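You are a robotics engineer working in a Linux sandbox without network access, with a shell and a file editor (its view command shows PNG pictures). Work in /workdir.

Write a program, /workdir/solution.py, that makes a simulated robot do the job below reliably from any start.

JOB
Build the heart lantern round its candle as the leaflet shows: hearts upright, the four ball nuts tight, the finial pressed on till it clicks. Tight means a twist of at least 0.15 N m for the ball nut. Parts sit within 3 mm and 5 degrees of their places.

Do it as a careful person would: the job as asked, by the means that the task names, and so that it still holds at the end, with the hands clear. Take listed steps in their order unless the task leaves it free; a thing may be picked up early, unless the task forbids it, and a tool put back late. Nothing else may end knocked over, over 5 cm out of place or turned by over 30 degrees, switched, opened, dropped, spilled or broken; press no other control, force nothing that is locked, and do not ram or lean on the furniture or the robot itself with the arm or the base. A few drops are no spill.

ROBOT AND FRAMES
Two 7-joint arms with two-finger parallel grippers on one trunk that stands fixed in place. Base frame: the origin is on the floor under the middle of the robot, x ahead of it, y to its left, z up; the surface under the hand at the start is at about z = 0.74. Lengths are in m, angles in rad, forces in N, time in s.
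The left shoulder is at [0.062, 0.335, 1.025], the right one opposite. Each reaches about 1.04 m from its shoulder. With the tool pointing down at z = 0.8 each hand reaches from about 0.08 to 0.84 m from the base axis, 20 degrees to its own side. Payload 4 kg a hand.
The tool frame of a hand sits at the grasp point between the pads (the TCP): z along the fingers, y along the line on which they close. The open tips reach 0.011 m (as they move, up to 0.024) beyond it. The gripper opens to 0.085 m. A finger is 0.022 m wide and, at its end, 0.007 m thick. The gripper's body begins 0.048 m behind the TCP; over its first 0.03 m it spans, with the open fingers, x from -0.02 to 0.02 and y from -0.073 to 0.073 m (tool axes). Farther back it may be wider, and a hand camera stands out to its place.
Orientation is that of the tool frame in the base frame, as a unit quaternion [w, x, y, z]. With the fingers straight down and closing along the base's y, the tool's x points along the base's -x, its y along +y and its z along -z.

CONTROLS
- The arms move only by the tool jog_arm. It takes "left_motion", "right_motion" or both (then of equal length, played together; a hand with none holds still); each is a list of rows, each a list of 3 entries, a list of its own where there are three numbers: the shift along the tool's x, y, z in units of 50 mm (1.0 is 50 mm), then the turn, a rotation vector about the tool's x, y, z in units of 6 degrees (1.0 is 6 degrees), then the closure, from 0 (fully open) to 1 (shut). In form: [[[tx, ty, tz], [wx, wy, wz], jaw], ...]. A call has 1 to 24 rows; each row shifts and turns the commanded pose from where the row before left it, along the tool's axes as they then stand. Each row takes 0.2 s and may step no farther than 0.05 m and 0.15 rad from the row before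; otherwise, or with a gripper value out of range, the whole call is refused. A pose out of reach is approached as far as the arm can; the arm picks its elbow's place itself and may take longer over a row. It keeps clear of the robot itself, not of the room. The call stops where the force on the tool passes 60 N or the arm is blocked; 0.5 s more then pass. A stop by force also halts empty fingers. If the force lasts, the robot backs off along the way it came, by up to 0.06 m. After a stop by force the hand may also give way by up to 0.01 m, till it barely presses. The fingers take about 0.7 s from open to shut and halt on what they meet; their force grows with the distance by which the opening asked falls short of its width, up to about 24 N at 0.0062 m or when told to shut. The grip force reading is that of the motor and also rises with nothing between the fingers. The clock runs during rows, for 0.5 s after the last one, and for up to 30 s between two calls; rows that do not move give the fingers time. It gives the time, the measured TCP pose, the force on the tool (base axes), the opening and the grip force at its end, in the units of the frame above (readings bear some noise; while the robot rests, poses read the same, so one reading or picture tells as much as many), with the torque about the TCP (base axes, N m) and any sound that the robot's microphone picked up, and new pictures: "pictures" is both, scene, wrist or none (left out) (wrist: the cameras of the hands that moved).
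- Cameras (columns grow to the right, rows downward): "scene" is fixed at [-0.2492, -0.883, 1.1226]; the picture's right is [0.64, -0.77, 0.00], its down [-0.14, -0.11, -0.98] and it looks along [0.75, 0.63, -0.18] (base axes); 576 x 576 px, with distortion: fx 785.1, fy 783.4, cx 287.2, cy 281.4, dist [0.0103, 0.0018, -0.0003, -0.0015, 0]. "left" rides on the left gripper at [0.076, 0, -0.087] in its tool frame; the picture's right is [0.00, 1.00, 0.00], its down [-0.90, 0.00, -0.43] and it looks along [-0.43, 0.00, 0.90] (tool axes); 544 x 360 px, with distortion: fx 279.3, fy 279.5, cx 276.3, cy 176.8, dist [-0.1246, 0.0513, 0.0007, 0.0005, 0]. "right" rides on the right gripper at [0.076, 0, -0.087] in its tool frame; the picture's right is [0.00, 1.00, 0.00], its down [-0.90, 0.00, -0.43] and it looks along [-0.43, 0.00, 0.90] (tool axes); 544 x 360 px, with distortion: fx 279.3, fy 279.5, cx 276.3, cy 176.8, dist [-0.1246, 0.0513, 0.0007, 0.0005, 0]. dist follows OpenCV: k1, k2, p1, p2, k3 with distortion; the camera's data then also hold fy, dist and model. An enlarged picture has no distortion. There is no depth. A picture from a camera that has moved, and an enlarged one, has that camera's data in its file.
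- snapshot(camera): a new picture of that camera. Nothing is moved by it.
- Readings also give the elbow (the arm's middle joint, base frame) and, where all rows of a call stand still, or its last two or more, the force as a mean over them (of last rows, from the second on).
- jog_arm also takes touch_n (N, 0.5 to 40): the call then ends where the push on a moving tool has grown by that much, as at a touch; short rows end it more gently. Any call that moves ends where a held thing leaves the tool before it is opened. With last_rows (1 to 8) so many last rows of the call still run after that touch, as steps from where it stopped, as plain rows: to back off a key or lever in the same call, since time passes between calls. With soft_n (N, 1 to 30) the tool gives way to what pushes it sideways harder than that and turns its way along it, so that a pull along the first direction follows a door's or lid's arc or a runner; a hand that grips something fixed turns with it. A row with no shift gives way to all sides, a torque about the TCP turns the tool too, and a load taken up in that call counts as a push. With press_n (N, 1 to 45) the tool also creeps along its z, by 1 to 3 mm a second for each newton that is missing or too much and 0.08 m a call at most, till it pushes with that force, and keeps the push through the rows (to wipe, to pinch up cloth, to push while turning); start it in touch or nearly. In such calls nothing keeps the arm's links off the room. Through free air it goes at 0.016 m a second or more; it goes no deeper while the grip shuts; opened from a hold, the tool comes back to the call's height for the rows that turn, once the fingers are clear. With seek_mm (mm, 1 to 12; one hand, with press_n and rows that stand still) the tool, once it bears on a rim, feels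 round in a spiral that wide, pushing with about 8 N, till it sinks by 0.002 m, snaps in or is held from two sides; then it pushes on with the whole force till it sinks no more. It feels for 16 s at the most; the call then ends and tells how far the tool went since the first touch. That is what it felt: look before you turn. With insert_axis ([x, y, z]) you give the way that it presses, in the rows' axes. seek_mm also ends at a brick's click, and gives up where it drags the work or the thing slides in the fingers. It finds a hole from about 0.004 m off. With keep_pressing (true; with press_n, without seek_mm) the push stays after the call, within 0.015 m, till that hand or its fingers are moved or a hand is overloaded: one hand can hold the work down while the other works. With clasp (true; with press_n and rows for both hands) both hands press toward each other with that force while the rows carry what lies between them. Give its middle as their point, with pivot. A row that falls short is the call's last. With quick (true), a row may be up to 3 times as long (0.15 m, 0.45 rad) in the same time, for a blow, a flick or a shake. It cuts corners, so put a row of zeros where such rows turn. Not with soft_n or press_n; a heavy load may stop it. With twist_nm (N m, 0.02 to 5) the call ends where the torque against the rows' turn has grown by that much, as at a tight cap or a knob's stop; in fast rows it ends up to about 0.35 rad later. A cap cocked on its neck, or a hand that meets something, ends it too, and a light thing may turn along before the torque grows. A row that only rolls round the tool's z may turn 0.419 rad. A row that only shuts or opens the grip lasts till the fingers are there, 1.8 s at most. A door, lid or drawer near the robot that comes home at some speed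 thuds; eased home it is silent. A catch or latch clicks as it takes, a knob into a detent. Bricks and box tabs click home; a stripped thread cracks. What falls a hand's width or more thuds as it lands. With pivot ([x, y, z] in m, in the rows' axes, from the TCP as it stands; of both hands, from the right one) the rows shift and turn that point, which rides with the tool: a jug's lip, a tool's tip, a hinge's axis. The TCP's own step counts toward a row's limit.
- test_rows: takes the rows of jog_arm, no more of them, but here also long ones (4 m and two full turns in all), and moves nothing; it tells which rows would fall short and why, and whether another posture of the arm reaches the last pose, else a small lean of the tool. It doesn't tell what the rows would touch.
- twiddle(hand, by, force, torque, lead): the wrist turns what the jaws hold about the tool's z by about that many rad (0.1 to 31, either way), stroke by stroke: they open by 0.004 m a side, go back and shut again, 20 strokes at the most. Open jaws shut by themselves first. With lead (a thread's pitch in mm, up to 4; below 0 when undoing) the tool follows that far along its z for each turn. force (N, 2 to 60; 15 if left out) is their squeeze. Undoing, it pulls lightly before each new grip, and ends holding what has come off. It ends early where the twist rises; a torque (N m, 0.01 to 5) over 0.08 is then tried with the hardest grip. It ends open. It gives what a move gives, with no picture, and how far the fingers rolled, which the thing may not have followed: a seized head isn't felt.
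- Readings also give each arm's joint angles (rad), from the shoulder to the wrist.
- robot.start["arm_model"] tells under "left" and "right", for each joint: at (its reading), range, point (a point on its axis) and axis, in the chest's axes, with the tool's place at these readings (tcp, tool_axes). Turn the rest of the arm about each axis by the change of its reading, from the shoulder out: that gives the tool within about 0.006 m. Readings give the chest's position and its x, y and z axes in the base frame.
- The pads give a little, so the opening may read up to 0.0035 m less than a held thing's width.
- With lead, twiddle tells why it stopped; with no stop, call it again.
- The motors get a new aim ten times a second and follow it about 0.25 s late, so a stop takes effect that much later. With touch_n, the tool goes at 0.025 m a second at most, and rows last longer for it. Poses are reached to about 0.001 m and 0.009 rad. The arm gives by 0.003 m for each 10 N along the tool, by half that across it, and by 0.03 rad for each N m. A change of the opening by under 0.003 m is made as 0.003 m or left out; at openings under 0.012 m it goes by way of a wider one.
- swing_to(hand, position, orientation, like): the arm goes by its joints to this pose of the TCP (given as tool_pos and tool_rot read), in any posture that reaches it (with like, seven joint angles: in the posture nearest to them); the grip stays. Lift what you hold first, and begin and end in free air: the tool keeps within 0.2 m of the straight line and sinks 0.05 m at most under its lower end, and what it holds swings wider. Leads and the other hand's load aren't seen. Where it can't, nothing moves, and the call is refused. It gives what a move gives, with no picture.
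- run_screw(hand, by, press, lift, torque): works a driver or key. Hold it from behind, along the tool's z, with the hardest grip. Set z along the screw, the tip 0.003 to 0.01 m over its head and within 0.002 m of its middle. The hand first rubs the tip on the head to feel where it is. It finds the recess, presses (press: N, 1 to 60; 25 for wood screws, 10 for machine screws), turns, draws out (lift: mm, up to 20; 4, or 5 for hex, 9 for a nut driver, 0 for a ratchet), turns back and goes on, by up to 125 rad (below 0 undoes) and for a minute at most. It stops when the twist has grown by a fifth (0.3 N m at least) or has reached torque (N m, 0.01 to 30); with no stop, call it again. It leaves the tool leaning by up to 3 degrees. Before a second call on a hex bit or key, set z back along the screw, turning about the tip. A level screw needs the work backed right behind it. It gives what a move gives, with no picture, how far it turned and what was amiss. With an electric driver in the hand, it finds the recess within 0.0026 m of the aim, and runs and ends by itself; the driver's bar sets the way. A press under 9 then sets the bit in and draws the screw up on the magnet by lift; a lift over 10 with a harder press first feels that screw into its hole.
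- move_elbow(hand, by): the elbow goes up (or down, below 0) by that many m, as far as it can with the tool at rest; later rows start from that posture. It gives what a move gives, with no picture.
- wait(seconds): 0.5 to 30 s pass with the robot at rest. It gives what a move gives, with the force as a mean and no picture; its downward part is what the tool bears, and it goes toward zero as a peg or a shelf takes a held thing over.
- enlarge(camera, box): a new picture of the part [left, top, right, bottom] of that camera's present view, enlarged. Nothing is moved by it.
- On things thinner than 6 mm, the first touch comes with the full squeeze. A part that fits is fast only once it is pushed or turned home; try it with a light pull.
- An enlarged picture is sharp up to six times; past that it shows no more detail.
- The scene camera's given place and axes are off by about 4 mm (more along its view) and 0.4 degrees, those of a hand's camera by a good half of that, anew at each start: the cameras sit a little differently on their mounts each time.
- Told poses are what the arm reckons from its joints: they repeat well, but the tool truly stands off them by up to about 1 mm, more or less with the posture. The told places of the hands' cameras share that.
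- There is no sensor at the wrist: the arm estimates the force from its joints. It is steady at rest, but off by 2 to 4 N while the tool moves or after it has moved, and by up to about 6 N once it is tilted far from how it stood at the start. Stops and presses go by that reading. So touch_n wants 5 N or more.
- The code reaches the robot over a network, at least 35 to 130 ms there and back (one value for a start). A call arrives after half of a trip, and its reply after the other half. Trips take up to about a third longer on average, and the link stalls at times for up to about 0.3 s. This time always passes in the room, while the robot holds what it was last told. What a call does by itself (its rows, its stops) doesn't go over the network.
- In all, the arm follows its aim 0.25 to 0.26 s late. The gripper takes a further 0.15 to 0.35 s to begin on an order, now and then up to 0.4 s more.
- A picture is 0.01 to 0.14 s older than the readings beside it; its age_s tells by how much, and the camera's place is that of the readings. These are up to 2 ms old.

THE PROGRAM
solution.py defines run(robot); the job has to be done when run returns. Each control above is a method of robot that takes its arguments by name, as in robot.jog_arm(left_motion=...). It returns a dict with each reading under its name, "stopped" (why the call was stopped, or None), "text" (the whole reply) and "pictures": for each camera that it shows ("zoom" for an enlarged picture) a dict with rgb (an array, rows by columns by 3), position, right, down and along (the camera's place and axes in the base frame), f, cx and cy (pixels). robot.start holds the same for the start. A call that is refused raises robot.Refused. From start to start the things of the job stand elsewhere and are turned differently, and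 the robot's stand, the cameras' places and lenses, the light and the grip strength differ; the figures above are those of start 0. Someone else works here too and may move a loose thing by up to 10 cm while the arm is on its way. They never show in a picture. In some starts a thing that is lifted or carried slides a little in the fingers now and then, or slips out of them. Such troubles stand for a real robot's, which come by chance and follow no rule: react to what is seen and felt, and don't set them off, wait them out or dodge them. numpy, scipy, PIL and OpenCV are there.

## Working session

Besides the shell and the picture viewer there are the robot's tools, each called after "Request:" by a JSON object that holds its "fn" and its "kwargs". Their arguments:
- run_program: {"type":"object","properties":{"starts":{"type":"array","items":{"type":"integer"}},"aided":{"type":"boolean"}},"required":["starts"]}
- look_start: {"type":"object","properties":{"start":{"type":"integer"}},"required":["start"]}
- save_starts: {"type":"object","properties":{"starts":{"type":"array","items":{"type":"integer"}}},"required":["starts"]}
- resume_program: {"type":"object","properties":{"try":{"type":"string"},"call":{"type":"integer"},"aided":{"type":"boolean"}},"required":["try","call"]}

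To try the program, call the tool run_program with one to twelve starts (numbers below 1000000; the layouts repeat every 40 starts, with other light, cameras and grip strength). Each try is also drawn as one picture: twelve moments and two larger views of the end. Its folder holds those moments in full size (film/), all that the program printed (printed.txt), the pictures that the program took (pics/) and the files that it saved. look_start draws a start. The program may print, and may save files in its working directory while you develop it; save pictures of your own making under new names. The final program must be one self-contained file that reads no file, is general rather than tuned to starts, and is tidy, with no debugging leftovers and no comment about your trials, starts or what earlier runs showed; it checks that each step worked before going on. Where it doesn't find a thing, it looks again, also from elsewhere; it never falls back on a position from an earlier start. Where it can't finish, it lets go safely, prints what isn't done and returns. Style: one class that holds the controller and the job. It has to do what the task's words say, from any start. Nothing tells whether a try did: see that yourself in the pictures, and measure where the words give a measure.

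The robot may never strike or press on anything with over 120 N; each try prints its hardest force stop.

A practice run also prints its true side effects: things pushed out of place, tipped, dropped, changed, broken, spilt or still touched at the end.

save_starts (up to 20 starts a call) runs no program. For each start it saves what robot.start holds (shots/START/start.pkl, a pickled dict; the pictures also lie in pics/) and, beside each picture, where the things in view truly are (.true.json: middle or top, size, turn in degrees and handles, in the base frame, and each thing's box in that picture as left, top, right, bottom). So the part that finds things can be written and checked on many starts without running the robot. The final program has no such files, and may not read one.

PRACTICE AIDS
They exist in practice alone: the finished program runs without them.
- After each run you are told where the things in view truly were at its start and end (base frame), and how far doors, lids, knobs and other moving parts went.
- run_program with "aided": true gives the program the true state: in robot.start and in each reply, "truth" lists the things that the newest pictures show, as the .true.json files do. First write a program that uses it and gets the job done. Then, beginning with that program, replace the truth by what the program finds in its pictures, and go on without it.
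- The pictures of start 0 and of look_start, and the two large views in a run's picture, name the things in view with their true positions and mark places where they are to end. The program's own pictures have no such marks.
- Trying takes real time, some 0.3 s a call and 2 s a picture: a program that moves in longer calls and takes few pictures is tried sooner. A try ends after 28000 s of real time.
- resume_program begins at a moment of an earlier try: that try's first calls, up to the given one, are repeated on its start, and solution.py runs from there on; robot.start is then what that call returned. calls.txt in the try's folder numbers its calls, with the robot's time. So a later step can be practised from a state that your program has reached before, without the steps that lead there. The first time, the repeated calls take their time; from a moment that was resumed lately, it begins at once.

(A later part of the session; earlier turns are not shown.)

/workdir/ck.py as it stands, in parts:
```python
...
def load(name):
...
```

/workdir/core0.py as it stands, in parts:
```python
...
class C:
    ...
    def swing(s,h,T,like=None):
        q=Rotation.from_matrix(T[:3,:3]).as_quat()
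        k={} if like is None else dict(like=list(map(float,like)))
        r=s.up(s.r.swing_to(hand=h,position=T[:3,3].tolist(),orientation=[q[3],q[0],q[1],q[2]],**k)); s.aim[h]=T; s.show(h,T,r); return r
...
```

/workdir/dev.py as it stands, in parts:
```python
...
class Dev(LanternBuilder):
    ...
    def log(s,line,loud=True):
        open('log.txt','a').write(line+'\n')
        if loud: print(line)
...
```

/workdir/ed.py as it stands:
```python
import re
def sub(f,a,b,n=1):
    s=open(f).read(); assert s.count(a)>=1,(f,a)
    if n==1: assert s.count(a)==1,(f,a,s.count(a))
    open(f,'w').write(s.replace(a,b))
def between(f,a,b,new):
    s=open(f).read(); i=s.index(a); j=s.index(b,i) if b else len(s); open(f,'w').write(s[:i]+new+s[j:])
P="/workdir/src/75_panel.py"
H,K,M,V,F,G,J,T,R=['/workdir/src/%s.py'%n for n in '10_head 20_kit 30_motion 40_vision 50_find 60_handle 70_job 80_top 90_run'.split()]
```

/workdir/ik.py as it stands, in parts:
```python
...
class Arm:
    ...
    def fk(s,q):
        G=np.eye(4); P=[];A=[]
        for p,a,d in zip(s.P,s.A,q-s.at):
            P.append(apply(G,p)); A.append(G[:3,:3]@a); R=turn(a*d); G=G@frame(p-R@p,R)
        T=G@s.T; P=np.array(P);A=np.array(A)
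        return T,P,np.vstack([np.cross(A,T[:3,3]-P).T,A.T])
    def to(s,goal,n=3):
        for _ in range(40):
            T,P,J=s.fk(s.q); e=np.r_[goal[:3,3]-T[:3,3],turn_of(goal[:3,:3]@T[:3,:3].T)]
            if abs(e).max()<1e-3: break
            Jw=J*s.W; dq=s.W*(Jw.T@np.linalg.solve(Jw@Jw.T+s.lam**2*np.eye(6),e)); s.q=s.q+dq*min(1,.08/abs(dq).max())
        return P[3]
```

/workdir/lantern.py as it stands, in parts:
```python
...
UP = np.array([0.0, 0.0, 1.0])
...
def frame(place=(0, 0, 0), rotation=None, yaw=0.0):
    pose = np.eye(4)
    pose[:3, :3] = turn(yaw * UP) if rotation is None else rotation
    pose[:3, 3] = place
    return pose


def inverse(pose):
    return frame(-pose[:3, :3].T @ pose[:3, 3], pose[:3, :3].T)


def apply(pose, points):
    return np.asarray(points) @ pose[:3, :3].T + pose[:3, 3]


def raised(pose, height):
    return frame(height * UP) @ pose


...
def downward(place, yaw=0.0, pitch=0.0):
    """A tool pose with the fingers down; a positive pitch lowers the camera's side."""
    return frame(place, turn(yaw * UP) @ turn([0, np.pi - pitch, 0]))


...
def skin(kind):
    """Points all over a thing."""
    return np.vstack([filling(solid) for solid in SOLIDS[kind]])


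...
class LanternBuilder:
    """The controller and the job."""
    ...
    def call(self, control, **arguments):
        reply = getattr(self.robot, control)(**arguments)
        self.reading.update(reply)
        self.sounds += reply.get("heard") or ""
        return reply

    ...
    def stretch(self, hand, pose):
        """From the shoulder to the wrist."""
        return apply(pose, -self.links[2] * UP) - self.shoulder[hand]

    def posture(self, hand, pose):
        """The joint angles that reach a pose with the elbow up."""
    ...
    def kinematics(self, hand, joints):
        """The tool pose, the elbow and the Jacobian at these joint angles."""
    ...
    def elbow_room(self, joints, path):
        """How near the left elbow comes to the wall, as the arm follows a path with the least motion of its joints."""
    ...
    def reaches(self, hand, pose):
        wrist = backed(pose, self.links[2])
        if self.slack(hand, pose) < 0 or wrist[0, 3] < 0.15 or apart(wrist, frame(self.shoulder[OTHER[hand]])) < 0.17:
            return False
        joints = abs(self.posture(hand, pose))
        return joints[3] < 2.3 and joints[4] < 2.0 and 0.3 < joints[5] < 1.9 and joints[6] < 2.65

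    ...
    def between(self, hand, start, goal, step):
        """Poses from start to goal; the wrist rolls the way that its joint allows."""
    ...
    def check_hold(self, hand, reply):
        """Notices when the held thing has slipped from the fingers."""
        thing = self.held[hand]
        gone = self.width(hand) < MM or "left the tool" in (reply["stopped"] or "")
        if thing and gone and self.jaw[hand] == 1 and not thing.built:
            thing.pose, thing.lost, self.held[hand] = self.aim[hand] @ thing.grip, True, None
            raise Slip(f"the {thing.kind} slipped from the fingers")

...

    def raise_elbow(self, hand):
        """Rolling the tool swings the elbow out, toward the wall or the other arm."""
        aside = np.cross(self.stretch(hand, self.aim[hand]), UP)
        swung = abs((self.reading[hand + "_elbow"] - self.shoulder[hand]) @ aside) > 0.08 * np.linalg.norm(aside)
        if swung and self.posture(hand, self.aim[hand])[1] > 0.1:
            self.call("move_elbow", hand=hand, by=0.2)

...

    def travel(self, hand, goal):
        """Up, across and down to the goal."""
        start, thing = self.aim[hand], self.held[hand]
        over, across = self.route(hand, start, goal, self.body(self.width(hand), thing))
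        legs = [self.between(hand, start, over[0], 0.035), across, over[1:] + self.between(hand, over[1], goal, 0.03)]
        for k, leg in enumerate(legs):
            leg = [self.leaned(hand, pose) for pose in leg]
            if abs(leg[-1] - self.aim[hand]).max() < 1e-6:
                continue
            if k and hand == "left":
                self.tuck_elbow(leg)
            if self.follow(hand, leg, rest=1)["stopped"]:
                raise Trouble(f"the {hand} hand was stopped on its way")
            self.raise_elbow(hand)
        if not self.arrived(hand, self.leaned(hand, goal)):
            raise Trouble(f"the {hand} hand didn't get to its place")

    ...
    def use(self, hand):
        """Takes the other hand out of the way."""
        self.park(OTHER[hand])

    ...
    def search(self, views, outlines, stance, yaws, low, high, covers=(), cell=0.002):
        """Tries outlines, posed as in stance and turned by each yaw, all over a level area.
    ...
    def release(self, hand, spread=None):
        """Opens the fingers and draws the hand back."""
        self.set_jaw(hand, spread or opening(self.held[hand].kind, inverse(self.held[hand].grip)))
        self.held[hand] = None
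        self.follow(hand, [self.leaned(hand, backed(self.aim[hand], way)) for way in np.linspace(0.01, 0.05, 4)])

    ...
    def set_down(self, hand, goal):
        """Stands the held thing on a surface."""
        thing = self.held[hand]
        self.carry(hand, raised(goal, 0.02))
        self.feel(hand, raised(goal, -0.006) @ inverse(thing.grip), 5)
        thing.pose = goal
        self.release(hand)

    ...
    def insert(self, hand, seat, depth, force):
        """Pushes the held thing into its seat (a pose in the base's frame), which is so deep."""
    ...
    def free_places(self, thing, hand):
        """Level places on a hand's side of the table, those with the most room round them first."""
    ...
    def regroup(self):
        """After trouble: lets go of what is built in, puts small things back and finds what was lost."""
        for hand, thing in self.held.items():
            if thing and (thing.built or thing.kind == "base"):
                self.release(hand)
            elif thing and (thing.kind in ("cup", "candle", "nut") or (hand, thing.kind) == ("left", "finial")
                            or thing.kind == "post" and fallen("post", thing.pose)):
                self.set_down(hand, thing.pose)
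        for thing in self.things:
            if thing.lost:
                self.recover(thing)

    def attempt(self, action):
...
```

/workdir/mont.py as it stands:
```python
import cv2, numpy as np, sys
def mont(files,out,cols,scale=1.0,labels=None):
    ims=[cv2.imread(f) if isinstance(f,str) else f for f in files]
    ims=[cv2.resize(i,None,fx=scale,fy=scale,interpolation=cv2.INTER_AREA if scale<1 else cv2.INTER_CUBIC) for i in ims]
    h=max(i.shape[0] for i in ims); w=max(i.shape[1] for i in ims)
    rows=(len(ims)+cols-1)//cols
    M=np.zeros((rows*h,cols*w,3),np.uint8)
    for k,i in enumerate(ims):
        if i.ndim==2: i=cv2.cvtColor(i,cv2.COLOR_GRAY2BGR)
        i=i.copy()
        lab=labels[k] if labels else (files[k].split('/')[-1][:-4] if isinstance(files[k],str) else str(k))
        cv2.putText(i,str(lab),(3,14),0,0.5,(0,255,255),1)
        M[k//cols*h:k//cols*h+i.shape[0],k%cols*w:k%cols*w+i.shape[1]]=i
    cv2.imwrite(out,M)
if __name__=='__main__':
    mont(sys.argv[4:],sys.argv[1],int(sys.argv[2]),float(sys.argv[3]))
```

```bash
cd /workdir && head -50 runs/044_start24/log.txt | cut -c1-220; python3 - <<'E'
import pickle,numpy as np
np.set_printoptions(suppress=True,precision=2,linewidth=200)
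for k in range(32):
    s=pickle.load(open(f'shots/{k}/start.pkl','rb'))
    print(k,*[f"{np.array(s[h+'_joint angles'])} {np.array(s[h+'_tool_pos'])} E{np.array(s[h+'_elbow'])}" for h in('left','right')])
print(s['arm_model']['left']['range'])
E
```

```text
  #1 t5 l  (449.3,374.0,1081.3) y-7.1 t0.2 F [0.7, -0.7, 0.6] Mz -0.11 w85.3 q2.2,0.0    
  #2 t6 l  (449.9,376.4,1081.2) y0.1 t0.3 F [0.7, -1.9, -0.3] Mz -0.12 w85.3 q2.2,-0.1    
  #3 t8 l  (449.8,376.4,1079.6) y0.1 t0.3 F [1.7, 0.6, 0.7] Mz -0.06 w85.3 q2.2,-0.1    
  #4 t9 r  (535.8,-90.1,1110.0) y180.0 t0.2 F [-0.8, 0.5, -0.7] Mz -0.05 w85.3 q-0.6,2.5    
  #5 t14 r  (557.4,-321.5,1110.1) y27.5 t21.7 F [-0.1, 0.0, -1.3] Mz 0.08 w85.3 q-0.1,0.4    
  #6 t16 r  (560.2,-360.0,1110.0) y0.3 t25.7 F [-1.5, -0.9, 0.4] Mz -0.01 w85.3 q0.0,0.1    
  #8 t17 r  (560.2,-359.6,1109.9) y0.4 t25.7 F [-1.6, -0.9, 0.4] Mz 0.01 w85.3 q0.0,0.1    
  #9 t19 r  (559.9,-139.3,1109.9) y0.4 t25.7 F [0.2, 0.6, -0.5] Mz -0.09 w85.3 q-0.1,-0.6    
  #11 t21 r  (450.1,-386.1,1109.6) y0.1 t0.3 F [-1.3, 1.3, -0.5] Mz -0.02 w85.3 q0.1,0.2    
  #12 t23 r  (450.1,-385.6,1079.8) y0.1 t0.2 F [-0.9, 0.4, -0.3] Mz 0.06 w85.3 q0.1,0.2    
  #13 t24 l  (450.0,376.2,1110.0) y0.0 t0.2 F [-0.3, 0.3, -0.7] Mz -0.06 w85.3 q2.2,-0.0    
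  #14 t25 l  (560.2,441.0,1109.9) y-0.0 t25.4 F [0.1, 1.4, -0.2] Mz -0.14 w85.3 q2.2,0.1    
  #16 t26 l  (559.0,440.0,1109.9) y-0.0 t25.4 F [0.3, 1.1, -0.3] Mz -0.13 w85.3 q2.2,0.1    
  #17 t28 l  (559.2,249.0,1109.6) y-0.0 t25.4 F [0.6, 1.4, 0.7] Mz 0.05 w85.3 q2.2,-0.4    
  #19 t29 l  (559.2,249.4,1109.9) y-0.0 t25.4 F [0.3, 1.5, 0.0] Mz 0.08 w85.3 q2.2,-0.4    
  #20 t31 l  (560.1,59.8,1109.3) y-0.0 t25.3 F [-0.5, 2.0, 0.5] Mz 0.01 w85.3 q2.0,-1.1    
  #21 t32 l move_elbow (560.0,60.3,1109.4) y-0.2 t25.4 F [-0.5, 2.1, 0.5] Mz 0.01 w85.3 q2.0,-1.1  {'by': 0.2}  
  #23 t38 l  (562.4,43.8,1109.7) y-0.2 t25.3 F [0.5, 2.3, -0.8] Mz -0.05 w85.3 q1.7,-1.2    {'left hand out of reach, approached as far as the arm can': 'row 1 (row 1: joint 1 at its end (1 is at the shoulder); short by 
  #24 t38 l move_elbow (562.2,43.8,1109.8) y-0.2 t25.3 F [0.6, 2.2, -1.0] Mz -0.04 w85.3 q1.7,-1.2  {'by': 0.2}  
  #25 t39 l  (562.6,43.3,1110.6) y0.4 t25.5 F [1.9, 1.8, -0.1] Mz 0.02 w85.3 q1.7,-1.2    {'left hand out of reach, approached as far as the arm can': 'row 1 (row 1: joint 1 at its end (1 is at the shoulder); short by 0.
  #26 t40 l move_elbow (562.9,43.5,1110.1) y0.4 t25.5 F [1.6, 2.0, 0.1] Mz 0.01 w85.3 q1.7,-1.2  {'by': 0.2}  
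  TROUBLE #26 the left hand didn't get to its place | attempt>advance>survey>calibrate>travel
== CKPT trouble1 call 27 t 39.9 real 45
  #28 t41 l swing_to (562.4,43.3,1110.5) y0.4 t25.5 F [0.3, 1.1, -0.8] Mz -0.04 w85.3 q1.6,-1.2    
    SWING like [ 3.07 -0.6   1.88  1.31  0.98  1.4  -1.15] got [3.06, -0.759, 1.611, 1.307, 1.196, 1.593, -1.243] elbow [0.345, 0.341, 1.335] wall 0.577
  #29 t42 l swing_to (562.5,43.3,1110.4) y0.4 t25.5 F [0.2, 0.9, -0.8] Mz -0.03 w85.3 q1.6,-1.2    
    SWING like [ 3.06 -0.63  1.82  1.31  1.02  1.44 -1.18] got [3.06, -0.757, 1.613, 1.307, 1.196, 1.593, -1.243] elbow [0.345, 0.341, 1.335] wall 0.577
  #30 t42 l swing_to (562.5,43.3,1110.5) y0.4 t25.5 F [0.2, 1.2, -0.9] Mz -0.03 w85.3 q1.6,-1.2    
    SWING like [ 3.06 -0.63  1.83  1.31  1.02  1.44 -1.18] got [3.06, -0.757, 1.613, 1.307, 1.196, 1.593, -1.243] elbow [0.345, 0.341, 1.335] wall 0.577
  #31 t43 l swing_to (562.5,43.3,1110.5) y0.4 t25.5 F [0.2, 1.0, -0.8] Mz -0.03 w85.3 q1.6,-1.2    
    SWING like [ 3.06 -0.63  1.83  1.31  1.02  1.44 -1.18] got [3.06, -0.757, 1.613, 1.307, 1.196, 1.593, -1.243] elbow [0.345, 0.341, 1.335] wall 0.577
  #32 t44 l swing_to (562.5,43.3,1110.4) y0.4 t25.5 F [0.1, 1.1, -0.7] Mz -0.04 w85.3 q1.6,-1.2    
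    SWING like [ 3.06 -0.63  1.83  1.31  1.02  1.44 -1.18] got [3.06, -0.757, 1.613, 1.307, 1.196, 1.593, -1.243] elbow [0.345, 0.341, 1.335] wall 0.577
  #33 t45 l swing_to (562.5,43.3,1110.5) y0.4 t25.5 F [0.2, 1.0, -1.0] Mz -0.03 w85.3 q1.6,-1.2    
    SWING like [ 3.06 -0.63  1.83  1.31  1.02  1.44 -1.18] got [3.06, -0.757, 1.613, 1.307, 1.196, 1.593, -1.243] elbow [0.345, 0.341, 1.335] wall 0.577
  #34 t47 l  (449.6,376.3,1110.6) y-0.1 t0.1 F [2.3, -1.0, -0.1] Mz -0.19 w85.3 q1.3,-0.7 E11   
  #35 t50 l move_elbow (450.1,375.9,1110.1) y-0.1 t0.0 F [0.9, -1.2, 0.2] Mz -0.05 w85.3 q2.3,-0.0  {'by': 0.2}  
  #36 t51 l  (450.2,375.9,1079.6) y0.0 t0.0 F [1.4, -0.5, 0.7] Mz 0.03 w85.3 q2.3,-0.0    
  #37 t52 r  (450.2,-385.6,1110.5) y0.1 t0.2 F [0.0, 0.8, -0.7] Mz 0.07 w85.3 q0.1,0.2    
  #38 t54 r  (560.2,-360.1,1110.0) y0.0 t25.2 F [-0.5, -0.4, -0.2] Mz 0.05 w85.3 q0.0,0.1    
  #40 t55 r  (560.3,-360.0,1110.1) y0.0 t25.3 F [-0.6, -0.4, -0.1] Mz 0.06 w85.3 q0.0,0.1    
  #41 t57 r  (560.1,-139.1,1109.7) y-0.2 t25.5 F [-0.2, -0.8, 0.3] Mz 0.17 w85.3 q-0.1,-0.6    
  #43 t59 r  (450.1,-386.1,1109.9) y0.2 t0.1 F [-1.5, 0.3, -1.2] Mz -0.11 w85.3 q0.1,0.2    
  #44 t60 r  (450.5,-385.6,1079.8) y0.2 t0.1 F [-0.5, -0.1, -0.1] Mz -0.14 w85.3 q0.1,0.2    
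  #45 t61 l  (450.2,376.5,1110.1) y-0.1 t0.0 F [0.9, -0.2, -0.3] Mz -0.27 w85.3 q2.3,-0.0    
  #46 t63 l  (559.9,440.4,1109.4) y-0.1 t25.2 F [-0.8, 1.7, -0.6] Mz 0.0 w85.3 q2.3,0.2    
  #48 t64 l  (559.5,440.4,1109.3) y-0.1 t25.3 F [-0.8, 1.8, -0.4] Mz -0.01 w85.3 q2.3,0.2    
  #49 t66 l  (559.8,249.8,1109.9) y-0.0 t25.5 F [0.9, 1.8, -0.8] Mz 0.07 w85.3 q2.3,-0.4    
  #51 t67 l  (559.9,250.2,1110.1) y-0.0 t25.5 F [0.7, 1.7, -0.8] Mz 0.07 w85.3 q2.3,-0.4    
  #52 t68 l  (560.2,60.4,1109.5) y-0.0 t25.5 F [0.4, 2.4, -0.8] Mz -0.11 w85.3 q2.0,-1.1    
0 [ 0.45  0.49  0.92  1.36 -0.39  1.48 -2.7 ] [0.53 0.38 1.05] E[0.25 0.25 1.39] [ 0.23  0.34 -0.41  1.33  0.14  1.49  2.51] [ 0.45 -0.11  1.09] E[ 0.2  -0.3   1.42]
1 [-0.34  0.45 -0.79  1.58  0.34  1.24  2.63] [0.49 0.25 1.  ] E[0.23 0.4  1.41] [ 0.06  0.6  -0.67  1.23  0.36  1.42  2.45] [ 0.53 -0.12  1.02] E[ 0.29 -0.32  1.37]
2 [ 0.37  0.64  1.05  1.44 -0.55  1.38 -2.44] [0.54 0.44 0.99] E[0.3  0.25 1.36] [ 0.09  0.62 -0.6   1.32  0.34  1.31  2.45] [ 0.53 -0.12  0.98] E[ 0.3  -0.31  1.37]
3 [ 0.56  0.53  0.99  1.44 -0.44  1.41 -2.71] [0.53 0.34 1.02] E[0.25 0.22 1.39] [ 0.62  0.27 -0.16  1.4   0.04  1.47  2.37] [ 0.37 -0.05  1.09] E[ 0.15 -0.27  1.43]
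4 [-0.48  0.43 -1.    1.41  0.36  1.5   2.63] [0.48 0.26 1.08] E[0.21 0.42 1.41] [-0.33  0.53 -0.89  1.55  0.43  1.26  2.51] [ 0.5  -0.22  0.99] E[ 0.26 -0.4   1.39]
5 [-0.94  0.58 -1.55  1.59  0.58  1.54  2.51] [0.43 0.33 1.07] E[0.18 0.52 1.38] [ 0.34  0.45 -0.38  1.42  0.17  1.31  2.41] [ 0.45 -0.07  1.01] E[ 0.23 -0.27  1.41]
6 [ 0.15  0.14  0.48  1.58 -0.07  1.44 -2.81] [0.42 0.42 1.09] E[0.12 0.33 1.44] [ 0.84  0.36  0.04  1.32 -0.01  1.46  2.34] [0.38 0.01 1.08] E[ 0.16 -0.22  1.42]
7 [ 0.42  0.44  0.95  1.45 -0.36  1.44 -2.61] [0.5  0.41 1.05] E[0.23 0.26 1.4 ] [ 0.71  0.31 -0.07  1.44  0.02  1.39  2.36] [ 0.38 -0.03  1.06] E[ 0.16 -0.25  1.43]
8 [-0.17  0.44 -0.63  1.5   0.27  1.29  2.65] [0.5  0.22 1.01] E[0.23 0.37 1.41] [-0.24  0.56 -0.89  1.44  0.44  1.34  2.47] [ 0.51 -0.19  1.01] E[ 0.27 -0.39  1.38]
9 [-0.26  0.6  -0.95  1.46  0.49  1.33  2.42] [0.51 0.19 0.99] E[0.28 0.4  1.38] [-0.06  0.32 -0.69  1.52  0.21  1.38  2.5 ] [ 0.43 -0.16  1.06] E[ 0.19 -0.35  1.42]
10 [-0.53  0.69 -1.02  1.4   0.58  1.37  2.65] [0.55 0.32 0.99] E[0.28 0.47 1.35] [-0.2   0.54 -0.85  1.37  0.4   1.41  2.5 ] [ 0.51 -0.19  1.03] E[ 0.27 -0.38  1.39]
11 [-0.59  0.51 -1.14  1.56  0.47  1.38  2.54] [0.47 0.27 1.03] E[0.22 0.45 1.4 ] [ 0.13  0.4  -0.57  1.46  0.21  1.35  2.43] [ 0.45 -0.11  1.04] E[ 0.22 -0.32  1.41]
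12 [ 0.43  0.47  0.73  1.55 -0.32  1.24 -2.8 ] [0.52 0.35 0.99] E[0.24 0.25 1.4 ] [-0.01  0.37 -0.72  1.41  0.24  1.45  2.43] [ 0.44 -0.13  1.07] E[ 0.21 -0.34  1.42]
13 [-0.46  0.57 -1.2   1.39  0.53  1.53  2.44] [0.49 0.23 1.06] E[0.25 0.44 1.38] [-0.02  0.35 -0.69  1.47  0.22  1.4   2.47] [ 0.44 -0.14  1.06] E[ 0.2  -0.34  1.42]
14 [-0.75  0.6  -1.31  1.5   0.58  1.48  2.58] [0.49 0.32 1.04] E[0.22 0.5  1.38] [ 0.32  0.39 -0.35  1.38  0.13  1.4   2.48] [ 0.45 -0.09  1.05] E[ 0.21 -0.29  1.42]
15 [-0.67  0.47 -1.09  1.43  0.41  1.49  2.73] [0.49 0.32 1.07] E[0.2  0.45 1.4 ] [-0.02  0.35 -0.67  1.52  0.22  1.35  2.47] [ 0.44 -0.14  1.05] E[ 0.2  -0.34  1.42]
16 [ 0.47  0.43  0.92  1.65 -0.36  1.24 -2.62] [0.48 0.4  0.99] E[0.23 0.25 1.4 ] [ 0.87  0.37  0.07  1.29 -0.03  1.48  2.34] [0.38 0.01 1.08] E[ 0.16 -0.22  1.42]
17 [-0.68  0.44 -1.18  1.49  0.4   1.49  2.64] [0.46 0.29 1.08] E[0.19 0.45 1.41] [-0.11  0.34 -0.76  1.51  0.23  1.39  2.48] [ 0.43 -0.16  1.06] E[ 0.19 -0.35  1.42]
18 [ 0.12  0.32  0.58  1.48 -0.18  1.39 -2.67] [0.48 0.45 1.06] E[0.2  0.32 1.42] [ 0.14  0.5  -0.78  1.24  0.35  1.53  2.27] [ 0.46 -0.06  1.08] E[ 0.26 -0.31  1.4 ]
19 [-0.46  0.68 -1.17  1.42  0.62  1.45  2.45] [0.53 0.25 1.01] E[0.29 0.46 1.35] [ 0.01  0.36 -0.69  1.41  0.23  1.46  2.45] [ 0.44 -0.13  1.08] E[ 0.2  -0.34  1.42]
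20 [-0.17  0.2  -0.64  1.53  0.12  1.45  2.67] [0.41 0.2  1.09] E[0.14 0.35 1.44] [ 0.22  0.37 -0.46  1.31  0.16  1.5   2.47] [ 0.45 -0.1   1.09] E[ 0.21 -0.3   1.42]
21 [-0.16  0.34 -0.45  1.59  0.15  1.25  2.83] [0.48 0.26 1.02] E[0.19 0.36 1.42] [ 0.02  0.57 -0.65  1.29  0.34  1.39  2.48] [ 0.53 -0.14  1.02] E[ 0.28 -0.33  1.38]
22 [ 0.32  0.36  0.59  1.51 -0.2   1.33 -2.85] [0.5  0.37 1.03] E[0.21 0.29 1.42] [ 0.3   0.41 -0.4   1.36  0.15  1.41  2.45] [ 0.45 -0.08  1.05] E[ 0.22 -0.29  1.41]
23 [ 0.54  0.48  0.91  1.47 -0.38  1.38 -2.75] [0.52 0.35 1.02] E[0.24 0.23 1.4 ] [ 0.25  0.38 -0.42  1.4   0.15  1.4   2.47] [ 0.45 -0.1   1.05] E[ 0.21 -0.3   1.42]
24 [ 2.17 -0.72  1.34  1.6   0.7   1.7   2.35] [0.44 0.32 1.08] E[0.22 0.55 1.34] [ 0.17  0.62 -0.58  1.16  0.33  1.45  2.44] [ 0.54 -0.09  1.02] E[ 0.3  -0.3   1.37]
25 [-0.1   0.34 -0.42  1.47  0.14  1.37  2.81] [0.49 0.25 1.05] E[0.2  0.35 1.42] [ 0.07  0.4  -0.64  1.46  0.24  1.36  2.42] [ 0.44 -0.12  1.04] E[ 0.22 -0.33  1.41]
26 [-0.84  0.55 -1.41  1.62  0.55  1.44  2.52] [0.45 0.31 1.04] E[0.19 0.5  1.39] [-0.02  0.55 -0.66  1.32  0.34  1.38  2.51] [ 0.52 -0.15  1.02] E[ 0.28 -0.34  1.39]
27 [-0.51  0.47 -1.03  1.53  0.41  1.37  2.58] [0.48 0.26 1.03] E[0.22 0.43 1.4 ] [-0.17  0.3  -0.79  1.46  0.21  1.48  2.52] [ 0.43 -0.17  1.09] E[ 0.18 -0.36  1.43]
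28 [-0.49  0.58 -1.04  1.41  0.5   1.43  2.6 ] [0.52 0.28 1.03] E[0.25 0.44 1.38] [-0.01  0.56 -0.63  1.38  0.33  1.32  2.51] [ 0.52 -0.15  1.  ] E[ 0.28 -0.34  1.38]
29 [-0.1   0.51  0.68  1.29 -0.31  1.45 -2.38] [0.5  0.57 1.04] E[0.27 0.36 1.39] [ 0.81  0.39 -0.01  1.44  0.01  1.31  2.31] [0.38 0.01 1.02] E[ 0.18 -0.22  1.41]
30 [-0.65  0.52 -1.23  1.57  0.5   1.4   2.52] [0.47 0.28 1.03] E[0.22 0.46 1.39] [-0.05  0.54 -0.67  1.35  0.33  1.37  2.52] [ 0.52 -0.16  1.02] E[ 0.27 -0.35  1.39]
31 [ 0.31  0.42  0.86  1.47 -0.32  1.4  -2.57] [0.49 0.45 1.04] E[0.23 0.28 1.41] [ 0.77  0.32 -0.02  1.33  0.01  1.49  2.36] [ 0.38 -0.02  1.09] E[ 0.16 -0.24  1.42]
[[-3.05433, 3.05433], [-2.19911, 2.19911], [-3.05433, 3.05433], [0.03491, 2.53073], [-3.05433, 3.05433], [-2.04204, 2.04204], [-3.05433, 3.05433]]
```

```bash
cd /workdir && sed -n 50,100p runs/044_start24/log.txt | cut -c1-220; cat mock2.py | head -80; cat ik.py
```

```text
  #52 t68 l  (560.2,60.4,1109.5) y-0.0 t25.5 F [0.4, 2.4, -0.8] Mz -0.11 w85.3 q2.0,-1.1    
  #53 t69 l move_elbow (560.1,60.1,1109.6) y-0.0 t25.5 F [0.2, 2.1, -1.0] Mz -0.09 w85.3 q2.0,-1.1  {'by': 0.2}  
  #55 t75 l  (562.6,43.2,1110.2) y-0.0 t25.4 F [0.0, 1.3, -0.4] Mz 0.07 w85.3 q1.7,-1.2    {'left hand out of reach, approached as far as the arm can': 'row 1 (row 1: joint 1 at its end (1 is at the shoulder); short by 0
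  #56 t76 l move_elbow (562.5,43.2,1110.2) y-0.0 t25.5 F [-0.2, 1.2, -0.6] Mz 0.07 w85.3 q1.7,-1.2  {'by': 0.2}  
  #57 t76 l  (563.3,42.6,1110.2) y-0.0 t25.5 F [1.2, 1.6, 0.0] Mz 0.03 w85.3 q1.7,-1.2    {'left hand out of reach, approached as far as the arm can': 'row 1 (row 1: joint 1 at its end (1 is at the shoulder); short by 0.
  #58 t77 l move_elbow (563.3,42.7,1110.2) y-0.0 t25.5 F [1.1, 1.7, 0.0] Mz 0.02 w85.3 q1.7,-1.2  {'by': 0.2}  
  TROUBLE #58 the left hand didn't get to its place | attempt>advance>survey>calibrate>travel
== CKPT trouble2 call 59 t 77.4 real 85
  #60 t83 l swing_to (563.5,42.9,1109.2) y0.1 t25.5 F [0.2, 1.6, 0.2] Mz 0.21 w85.3 q1.0,-0.3    
    SWING like [ 3.07 -0.61  1.88  1.3   0.98  1.41 -1.15] got [1.229, 0.478, 0.965, 1.302, -0.239, 1.133, -0.349] elbow [0.134, 0.146, 1.396] wall 0.577
  #61 t85 l  (450.1,376.4,1110.0) y-0.2 t0.1 F [2.2, 0.0, 0.5] Mz -0.03 w85.3 q1.0,0.4    
  #62 t87 l  (450.1,376.1,1079.9) y-0.2 t0.3 F [2.0, 0.2, 1.0] Mz 0.03 w85.3 q1.0,0.4    
  #63 t88 r  (450.0,-385.6,1110.1) y0.2 t0.1 F [-0.9, -0.4, -1.6] Mz 0.02 w85.3 q0.1,0.2    
  #64 t89 r  (560.4,-359.9,1110.8) y-0.0 t25.7 F [-0.3, 0.4, -0.9] Mz 0.13 w85.3 q0.0,0.1    
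  #66 t91 r  (559.8,-139.4,1109.4) y-0.0 t25.5 F [-0.6, -0.8, -0.4] Mz 0.17 w85.3 q-0.1,-0.6    
  #67 t92 r  (559.7,-139.6,1109.6) y0.1 t25.7 F [-0.6, -0.7, -0.3] Mz 0.13 w85.3 q-0.1,-0.6    
  #69 t95 r  (449.6,-385.8,1110.2) y-0.0 t0.3 F [0.0, 0.0, -1.2] Mz -0.02 w85.3 q0.1,0.2    
  #70 t96 r  (450.1,-385.6,1080.1) y0.1 t0.1 F [-1.6, 0.6, -0.7] Mz -0.13 w85.3 q0.1,0.2    
  #71 t97 l  (449.9,376.1,1109.6) y-0.2 t0.2 F [1.8, -1.2, -1.0] Mz -0.14 w85.3 q1.0,0.4    
  #72 t98 l  (560.7,440.8,1109.8) y-0.1 t25.4 F [-0.4, 0.7, 1.1] Mz -0.08 w85.3 q1.0,0.6    
  #74 t100 l  (560.2,439.2,1109.3) y-0.1 t25.4 F [-0.5, 0.8, 1.5] Mz -0.04 w85.3 q1.0,0.6    
  #75 t102 l  (560.3,248.7,1109.2) y-0.1 t25.4 F [0.1, 2.2, -0.5] Mz -0.06 w85.3 q1.0,0.0    
  #77 t102 l  (560.3,249.7,1109.3) y-0.1 t25.4 F [0.1, 2.5, -0.4] Mz -0.08 w85.3 q1.0,0.0    
  #78 t104 l  (560.1,59.7,1109.7) y-0.1 t25.4 F [0.9, 1.0, -0.2] Mz 0.11 w85.3 q1.0,-0.3    
  #79 t106 l move_elbow (560.1,60.2,1110.1) y-0.1 t25.4 F [1.2, 0.5, -0.6] Mz 0.05 w85.3 q0.5,-0.5  {'by': 0.2}  
  #81 t112 l  (575.0,-50.7,1110.0) y0.2 t25.0 F [-0.3, 1.3, 0.6] Mz -0.09 w85.3 q0.4,-0.7    
  #82 t114 l  (575.0,-50.7,910.1) y0.0 t25.0 F [0.7, 1.9, 0.6] Mz 0.09 w85.3 q0.4,-0.8    
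  #84 t116 l  (575.0,-51.3,939.6) y0.0 t25.0 F [1.4, 0.9, -0.9] Mz -0.02 w85.3 q0.4,-0.7    
  #85 t120 l  (595.2,-7.9,939.4) y-80.0 t0.2 F [1.8, 0.0, 0.7] Mz 0.17 w85.3 q-0.1,0.8    
  #87 t120 l  (595.4,-8.4,940.1) y-80.0 t0.2 F [2.1, 0.1, 0.9] Mz 0.16 w85.3 q-0.1,0.8    
  #88 t124 l  (608.3,18.4,940.2) y0.3 t0.2 F [0.4, -1.0, -0.4] Mz -0.11 w85.3 q0.2,-0.4    
  #90 t126 l  (595.4,-33.6,940.4) y80.0 t0.2 F [1.6, 0.8, 0.6] Mz -0.11 w85.3 q0.5,-1.8    
  #91 t128 l  (595.3,-33.5,940.6) y79.9 t0.2 F [1.7, 0.7, 0.5] Mz -0.11 w85.3 q0.5,-1.8    
  fit1 calibrate #92 (636.2,-21.1,740.0) y3.4 t0.0 d [-1.8 -0.1  0. ] q0.99
  #93 t130 l  (594.3,-33.9,1080.0) y79.9 t3.2 F [0.9, -0.1, -0.3] Mz 0.03 w85.3 q0.5,-1.9    
  #94 t134 l  (448.4,375.8,1079.9) y0.2 t0.3 F [1.9, -1.6, 0.1] Mz -0.06 w85.3 q-0.1,0.1    
  #95 t137 r  (572.9,-51.9,1080.1) y0.2 t25.0 F [-1.1, -0.3, -0.4] Mz 0.0 w85.3 q-0.1,-0.8    
  #96 t140 r  (573.5,-50.4,911.0) y0.2 t25.0 F [-0.3, 1.0, 1.5] Mz -0.11 w85.3 q-0.0,-1.0    
  #98 t141 r  (573.7,-50.0,940.7) y0.0 t25.0 F [-1.1, -0.4, 0.4] Mz 0.03 w85.3 q-0.0,-0.9    
  #99 t144 r  (593.7,-7.8,939.8) y-79.7 t0.3 F [-0.9, 0.5, -0.2] Mz 0.02 w85.3 q0.1,-1.9    
  #101 t148 r  (606.3,19.4,940.7) y0.1 t0.3 F [-0.4, 0.0, -0.6] Mz -0.12 w85.3 q-0.1,-0.6    
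  #102 t149 r  (606.4,19.3,940.6) y-0.0 t0.3 F [-0.4, -0.1, -0.6] Mz -0.1 w85.3 q-0.1,-0.6    
  #104 t152 r  (593.3,-33.8,940.7) y80.3 t0.5 F [-0.5, 0.4, 0.1] Mz -0.29 w85.3 q-0.4,0.7    
  #105 t153 r  (593.3,-33.6,940.5) y80.2 t0.4 F [-0.4, 0.4, 0.1] Mz -0.28 w85.3 q-0.4,0.7    
  fit2 calibrate #106 (637.4,-20.7,740.0) y3.6 t0.0 d [1.2 0.4 0. ] q1.00
  fit3 survey #106 (606.0,-318.7,740.0) y6.0 t0.0 d [-2.   0.3  0. ] q0.82
  fit4 survey #106 (593.9,300.1,740.0) y-0.1 t0.0 d [-2.1  3.1  0. ] q0.83
== CKPT finding_the_parts call 106 t 153.0 real 163
  #107 t156 r  (593.4,-34.3,1080.4) y80.2 t0.4 F [-0.6, 0.1, -0.1] Mz 0.04 w85.3 q-0.4,0.8    
  #108 t159 r  (449.9,-385.6,1079.4) y-0.1 t0.3 F [0.0, 0.3, -0.8] Mz -0.01 w85.3 q-0.1,0.1    
  #109 t162 l  (477.5,22.1,1079.2) y10.1 t0.3 F [1.4, 0.5, -0.2] Mz -0.14 w52.6 q-0.2,-0.9    
"""whole job with the arm's least-motion IK; reports how near the left elbow comes to the wall"""
import glob,os,io,contextlib
from mock import *
from ik import Arm
class Mock2(Mock):
    def __init__(s,name):
        s.arm=None; Mock.__init__(s,name); r=ck.load(name).reading; s.arm={h:Arm(r,h) for h in HANDS}; s.low=[]; s.swings=[]; s.inward=[]; s.calls=0
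        for h in HANDS: s.sync(h)
    def sync(s,h):
        Mock.sync(s,h)
        if s.arm: a=s.arm[h]; s.reading[h+'_joint angles']=a.q.copy(); s.reading[h+'_elbow']=a.fk(a.q)[1][3]
    def call(s,control,**a):
        s.calls+=1
        if control=='swing_to':
            arm=s.arm['left']; q0=arm.q.copy(); arm.q=np.array(a['like']); arm.to(s.P['left']); T=arm.fk((q0+arm.q)/2)[0]; s.swings.append(gap(T,s.P['left']))
            s.sync('left'); return {'stopped':None}
        if control=='move_elbow':
            arm=s.arm[a['hand']]; went=0
            while went<.45:
                T,P,J=arm.fk(arm.q); n=np.linalg.svd(J)[2][-1]; n=n/abs(n).max()*.05; q=arm.q.copy()
                dz=arm.fk(q+n)[1][3][2]-P[3][2]
                if abs(dz)<.002: break
                arm.q=q+n*np.sign(dz); arm.to(s.P[a['hand']]); went+=.05
            s.sync(a['hand']); return {'stopped':None}
        for h in HANDS:
            P=s.P[h]
            for t,w,j in a.get(h+'_motion',[]):
                P=P@frame(np.array(t)*.05,turn(np.array(w)*6*DEG)); e=s.arm[h].to(P)
                if h=='left': s.inward.append((e[2],s.arm[h].q[2],abs(s.arm[h].q[6]),-abs(s.arm[h].q[5]),abs(s.arm[h].q[5])))
                if h=='left': s.low.append((s.wall-e[1],s.step,brief(P),s.arm[h].q.round(1),[f.name for f in traceback.extract_stack()][-7:-2] if s.wall-e[1]<.11 else ''))
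        return Mock.call(s,control,**a)
    def recover(s,t): t.lost=False
    def find_grooves(s,hand,side,seat):
        goal=s.one('base').pose@seat; s.carry(hand,goal@frame([0,0,.182])); return goal
def latest(k,name):
    for d in sorted(glob.glob('runs/03[4-8]_start*'),reverse=True):
        if int(d.split('start')[1])%40==k and os.path.exists(f'{d}/ckpt_{name}.pkl'): return d[5:]+'/'+name
if __name__=='__main__':
    first=sys.argv[1]
    for k in map(int,sys.argv[2:]):
        np.random.seed(k); name=latest(k,first)
        if not name: continue
        s=Mock2(name); s.tilts=[120,130,160,115]; out='ok'; s.done=list(ck.load(name).done)
        with contextlib.redirect_stdout(io.StringIO()):
            try:
                while s.steps(): s.advance()
            except Trouble as e: out=f'{s.step}: {e}'
        low={}
        for m in s.low: low[m[1]]=min(low.get(m[1],m),m,key=lambda m:m[0])
        print(k,'wall %.3f'%s.wall,out,'calls',s.calls,'least %.3f'%min(m[0] for m in s.low),'swings',len(s.swings),np.max(s.swings+[(0,0)],0),'low z %.2f'%np.min(s.inward,0)[0],np.max(s.inward,0)[1:],flush=True)
        for m in low.values():
            if m[0]<.09: print('     %.3f'%m[0],*m[1:],flush=True)
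from lantern import *
class Arm:
    def __init__(s,reading,hand):
        m=reading['arm_model'][hand]; s.at=np.array(m['at']); s.P=np.array(m['point'])+reading['chest position']; s.A=np.array(m['axis'])
        s.T=frame(np.array(m['tcp'])+reading['chest position'],np.array(m['tool_axes']).T); s.q=np.array(reading[hand+'_joint angles']); s.W=np.ones(7); s.lam=.02
    def fk(s,q):
        G=np.eye(4); P=[];A=[]
        for p,a,d in zip(s.P,s.A,q-s.at):
            P.append(apply(G,p)); A.append(G[:3,:3]@a); R=turn(a*d); G=G@frame(p-R@p,R)
        T=G@s.T; P=np.array(P);A=np.array(A)
        return T,P,np.vstack([np.cross(A,T[:3,3]-P).T,A.T])
    def to(s,goal,n=3):
        for _ in range(40):
            T,P,J=s.fk(s.q); e=np.r_[goal[:3,3]-T[:3,3],turn_of(goal[:3,:3]@T[:3,:3].T)]
            if abs(e).max()<1e-3: break
            Jw=J*s.W; dq=s.W*(Jw.T@np.linalg.solve(Jw@Jw.T+s.lam**2*np.eye(6),e)); s.q=s.q+dq*min(1,.08/abs(dq).max())
        return P[3]
```

```bash
cd /workdir && python3 - <<'E'
import glob,re,collections
c=collections.Counter()
for f in sorted(glob.glob('runs/04[0-4]_*/log.txt')+glob.glob('runs/038_*/log.txt')):
    m=0
    for l in open(f):
        g=re.search(r'#\d+ t\d+ (\w) .*?\(([-\d.]+),([-\d.]+),([-\d.]+)\).* q(-?\d\.\d),(-?\d\.\d)',l)
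        if g: m=max(m,abs(float(g[5])))
    c[m]+=1
print(sorted(c.items()))
E
python3 - <<'E'
import sys; sys.path.insert(0,'/workdir')
import os; os.chdir('/workdir')
from lantern import *
import pickle
from ik import Arm
np.set_printoptions(suppress=True,precision=2,linewidth=200)
st=pickle.load(open('shots/24/start.pkl','rb'))
s=LanternBuilder(SimpleNamespace(start=st))
a=Arm(st,'left')
pose=downward([0.45, 1.15 * s.shoulder['left'][1], 1.08], np.pi)
for p in s.between('left',s.aim['left'],pose,.04): e=a.to(p)
print(a.q,e,s.posture('left',pose),s.shoulder)
q0=a.q.copy(); a.q=s.posture('left',pose); a.to(pose); q1=a.q
for t in np.linspace(0,1,11):
    T,P,J=a.fk(q0+(q1-q0)*t); print(T[:3,3],P[3],P[5])
E
```

```text
[(0.6, 1), (0.8, 4), (0.9, 6), (1.0, 7), (1.1, 5), (1.2, 3), (1.3, 3), (2.3, 1)]
[ 2.26 -0.27  2.21  1.55  0.22  1.43 -0.06] [0.14 0.4  1.43] [-0.13  0.19  0.    1.54  0.    1.41  0.13] {'left': array([0.06, 0.33, 1.02]), 'right': array([ 0.06, -0.34,  1.02])}
[0.45 0.38 1.08] [0.14 0.4  1.43] [0.45 0.38 1.39]
[0.45 0.38 1.11] [0.11 0.4  1.44] [0.42 0.38 1.42]
[0.44 0.38 1.13] [0.09 0.39 1.44] [0.4  0.38 1.44]
[0.44 0.38 1.15] [0.07 0.38 1.44] [0.38 0.37 1.45]
[0.44 0.38 1.16] [0.06 0.36 1.44] [0.38 0.36 1.46]
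[0.44 0.37 1.16] [0.06 0.34 1.45] [0.38 0.35 1.46]
[0.44 0.37 1.15] [0.07 0.33 1.45] [0.39 0.34 1.45]
[0.44 0.37 1.14] [0.09 0.32 1.44] [0.4  0.34 1.44]
[0.45 0.37 1.12] [0.11 0.32 1.44] [0.42 0.34 1.43]
[0.45 0.37 1.1 ] [0.12 0.33 1.44] [0.44 0.35 1.41]
[0.45 0.38 1.08] [0.14 0.35 1.44] [0.45 0.38 1.39]
```

```bash
cd /workdir && cp -r src src_043 && python3 - <<'E'
from ed import *
between(M,'    def raise_elbow(self, hand):','    def travel(self, hand, goal):','''    def swing(self, hand, like):
        """Takes the arm to the posture nearest to these joint angles, with the tool at its place."""
        aim = self.aim[hand]
        self.check_hold(hand, self.call(
            "swing_to", hand=hand, position=(aim[:3, 3] - self.bias[hand]).tolist(), like=like.tolist(),
            orientation=np.roll(Rotation.from_matrix(aim[:3, :3]).as_quat(), 1).tolist()))

    def raise_elbow(self, hand):
        """Rolling the tool swings the elbow out, toward the wall or the other arm. An arm that is wound
        round is unwound high over the table."""
        aim = self.aim[hand]
        usual = self.posture(hand, aim)
        wound = abs(usual - self.reading[hand + "_joint angles"])[[0, 2, 5]].max() > 1.7
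        if wound and abs(usual[6]) < 2.6 and aim[2, 3] > 1.05:
            self.swing(hand, usual)
        aside = np.cross(self.stretch(hand, aim), UP)
        swung = abs((self.reading[hand + "_elbow"] - self.shoulder[hand]) @ aside) > 0.08 * np.linalg.norm(aside)
        if swung and usual[1] > 0.1:
            self.call("move_elbow", hand=hand, by=0.2)

    def tuck_elbow(self, path):
        """Swings the left elbow inward till it will stay clear of the wall along a path."""
        for _ in range(6):
            joints = np.array(self.reading["left_joint angles"])
            if self.elbow_room(joints, path) > 0.095:
                return
            step = 0.35 * np.linalg.svd(self.kinematics("left", joints)[2])[2][-1]
            self.swing("left", min(joints + step, joints - step, key=lambda like: self.kinematics("left", like)[1][1]))

''')
sub(R,'''        for hand, thing in self.held.items():
            if thing and thing.built:
                self.release(hand)
            elif thing and self.reaches(hand, thing.pose @ inverse(thing.grip)):
                self.set_down(hand, thing.pose)
            elif thing:
                pose = frame(rotation=(self.aim[hand] @ thing.grip)[:3, :3])
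                foot = apply(pose, skin(thing.kind))[:, 2].min()
                self.set_down(hand, next(self.free_places(thing, hand)) @ raised(pose, -foot))
''','''        for hand, thing in self.held.items():
            if thing and thing.built:
                self.release(hand)
            elif thing:
                self.use(hand)
                pose = frame(rotation=(self.aim[hand] @ thing.grip)[:3, :3])
                pose = next(self.free_places(thing, hand)) @ raised(pose, -apply(pose, skin(thing.kind))[:, 2].min())
                self.set_down(hand, thing.pose if self.reaches(hand, thing.pose @ inverse(thing.grip)) else pose)
''')
E
ls runs/043_start25/pics | tail -30; tail -40 runs/043_start25/calls.txt | cut -c1-200
```

```text
253_zoom.json
253_zoom.png
256_zoom.json
256_zoom.png
259_zoom.json
259_zoom.png
264_zoom.json
264_zoom.png
267_zoom.json
267_zoom.png
270_zoom.json
270_zoom.png
276_zoom.json
276_zoom.png
279_zoom.json
279_zoom.png
282_zoom.json
282_zoom.png
287_zoom.json
287_zoom.png
290_zoom.json
290_zoom.png
293_zoom.json
293_zoom.png
299_zoom.json
299_zoom.png
302_zoom.json
302_zoom.png
305_zoom.json
305_zoom.png
231 352.2 s jog_arm
232 352.3 s enlarge
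233 353.6 s jog_arm
234 354.8 s jog_arm
235 354.9 s enlarge
236 356.6 s jog_arm
237 357.9 s jog_arm
238 358.9 s jog_arm
239 360.5 s jog_arm
240 360.5 s enlarge
241 361.9 s jog_arm
242 363.1 s jog_arm
243 363.1 s enlarge
244 364.1 s jog_arm
245 365.1 s jog_arm
246 365.1 s enlarge
247 366.8 s jog_arm
248 368.0 s jog_arm
249 368.9 s jog_arm
250 370.7 s jog_arm
251 370.8 s enlarge
252 371.7 s jog_arm
253 373.1 s jog_arm
254 373.2 s enlarge
255 374.7 s jog_arm
256 375.9 s jog_arm
257 376.0 s enlarge
258 377.9 s jog_arm
259 379.1 s jog_arm
260 380.0 s jog_arm
261 381.8 s jog_arm
262 381.9 s enlarge
263 382.8 s jog_arm
264 384.4 s jog_arm
265 384.5 s enlarge
266 385.4 s jog_arm
267 386.8 s jog_arm
268 386.9 s enlarge
269 388.6 s jog_arm
270 389.7 s jog_arm
```

```bash
cd /workdir && ls runs/043_start25/pics/*.png | xargs -n1 basename | tr '\n' ' '; cat t3.py; cat runs/043_start25/printed.txt
```

```text
000_left.png 000_right.png 000_scene.png 009_right.png 012_right.png 018_left.png 022_left.png 025_left.png 029_zoom.png 033_zoom.png 036_zoom.png 040_zoom.png 046_zoom.png 050_zoom.png 054_zoom.png 059_zoom.png 066_zoom.png 083_zoom.png 100_zoom.png 118_zoom.png 126_zoom.png 132_zoom.png 144_zoom.png 148_zoom.png 151_zoom.png 154_zoom.png 158_zoom.png 162_zoom.png 168_zoom.png 171_zoom.png 174_zoom.png 180_zoom.png 183_zoom.png 188_zoom.png 193_zoom.png 197_zoom.png 200_zoom.png 205_zoom.png 208_zoom.png 212_zoom.png 215_zoom.png 219_zoom.png 224_zoom.png 229_zoom.png 232_zoom.png 235_zoom.png 241_zoom.png 244_zoom.png 247_zoom.png 253_zoom.png 256_zoom.png 259_zoom.png 264_zoom.png 267_zoom.png 270_zoom.png 276_zoom.png 279_zoom.png 282_zoom.png 287_zoom.png 290_zoom.png 293_zoom.png 299_zoom.png 302_zoom.png 305_zoom.png import json,sv
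from lantern import *
import lantern
def jview(f):
    d=json.load(open(f[:-4]+'.json')); d['rgb']=cv2.imread(f)[:,:,::-1]
    s=LanternBuilder.__new__(LanternBuilder); s.mount={'left':np.eye(4)}; s.reading={'left_grip_width':0.085}
    return s.view_of('left',d)
def orth(v,c,z,half,res,yaw=0):
    g=np.arange(-half,half,res); X,Y=np.meshgrid(g,g)
    P=apply(frame([c[0],c[1],z],yaw=yaw),np.stack([-Y,-X,0*X],-1))
    u=LanternBuilder.project(v,P).astype(np.float32)
    return cv2.remap(v.rgb[:,:,::-1].astype(np.uint8),u[...,0],u[...,1],cv2.INTER_CUBIC)
def grid(im,step):
    im=im.copy(); n=im.shape[0]//2
    for k in range(-40,41):
        p=int(n+k*step); ov=im.copy(); cv2.line(ov,(p,0),(p,9999),(255,255,0),1); cv2.line(ov,(0,p),(9999,p),(255,255,0),1); im=cv2.addWeighted(ov,.6 if k==0 else .2,im,.4 if k==0 else .8,0)
    return im
if __name__=='__main__':
    v=jview('runs/003_start0/pics/022_zoom.png')
    m=(v.rgb[...,0]>2.2*v.rgb[...,1]); ys,xs=np.nonzero(m)
    ray=v.eye[:3,:3]@np.r_[(np.array([xs.mean(),ys.mean()])-v.middle)/v.focus,1]; c=v.eye[:3,3]+ray*(0.7475-v.eye[2,3])/ray[2]; print(c,v.eye[:3,3])
    a=grid(orth(v,c,0.7475,0.035,0.0001,np.radians(-137)),50)
    V=sv.load(0)
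    b=grid(orth(V[0],(0.59,-0.301),0.778,0.0875,0.00025,np.radians(4)),40)
    cv2.imwrite('v/a.png',np.hstack([a,b]))
    for k in (0,9,11,13):
        print(k,[ (t['name'],t['centre'],t['size'],t['yaw'],t['tilt']) for v in sv.load(k) for t in v.truth or [] if 'finial' in t['name']][:1])
def cview(run,k,ck,hand='left',width=0.05):
    """k-th picture taken (1-based)"""
    import pickle,glob
    d=pickle.load(open(ck if '/' in ck else f'runs/{run}/ckpt_{ck}.pkl','rb'))
    s=LanternBuilder.__new__(LanternBuilder); s.__dict__.update(d); s.reading[hand+'_grip_width']=width
    f=pics(run)[k-1]; p=json.load(open(f[:-4]+'.json')); p['rgb']=cv2.imread(f)[:,:,::-1]
    return s,s.view_of(hand,p)
def pics(run):
    import glob
    return sorted([f for f in glob.glob(f'runs/{run}/pics/*.png') if '/000_' not in f],key=lambda f:int(f.split('/')[-1].split('_')[0]))
def fits(run,off=0):
    import pickle
    out={}; P=pics(run)
    with open(f'runs/{run}/fits.pkl','rb') as f:
        while True:
            try: d=pickle.load(f)
            except EOFError: return out
            d['files']=[P[v['npic']-1+off] for v in d['views']]; out[d['n']]=d
def fviews(d): return [SimpleNamespace(**v,rgb=np.float32(cv2.imread(f)[:,:,::-1]),layers={}) for v,f in zip(d['views'],d['files'])]
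S=LanternBuilder.__new__(LanternBuilder)
def polar(v,T,z,r0,r1,res=0.02):
    r=np.arange(r0,r1,res); a=np.arange(0,360,.5)*DEG
    P=np.stack([np.outer(r,np.cos(a)),np.outer(r,np.sin(a)),np.full((len(r),len(a)),z)],-1)*MM
    u=np.float32(LanternBuilder.project(v,apply(T,P))); im=cv2.remap(v.rgb[:,:,::-1].astype(np.uint8),u,None,cv2.INTER_CUBIC)
    for k in range(int(r0)+1,int(r1)+1):
        y=int((k-r0)/res); cv2.line(im,(0,y),(720,y),(255,255,0),1); cv2.putText(im,str(k),(2,y-2),0,.4,(0,255,255))
    return im
Stopped because the cup wasn't found again. Not done: the cup, the candle, post 1, post 2, post 3, post 4, red panel 1, red panel 2, pink panel 1, pink panel 2, the roof, nut 1, nut 2, nut 3, nut 4, tightening nut 1, tightening nut 2, tightening nut 3, tightening nut 4, the finial.
```

```bash
cd /workdir && P=runs/043_start25/pics; python3 mont.py v/a.png 3 1 $P/132_zoom.png $P/144_zoom.png $P/148_zoom.png $P/151_zoom.png $P/154_zoom.png $P/158_zoom.png $P/162_zoom.png $P/168_zoom.png $P/171_zoom.png
```

```text
(no output)
```

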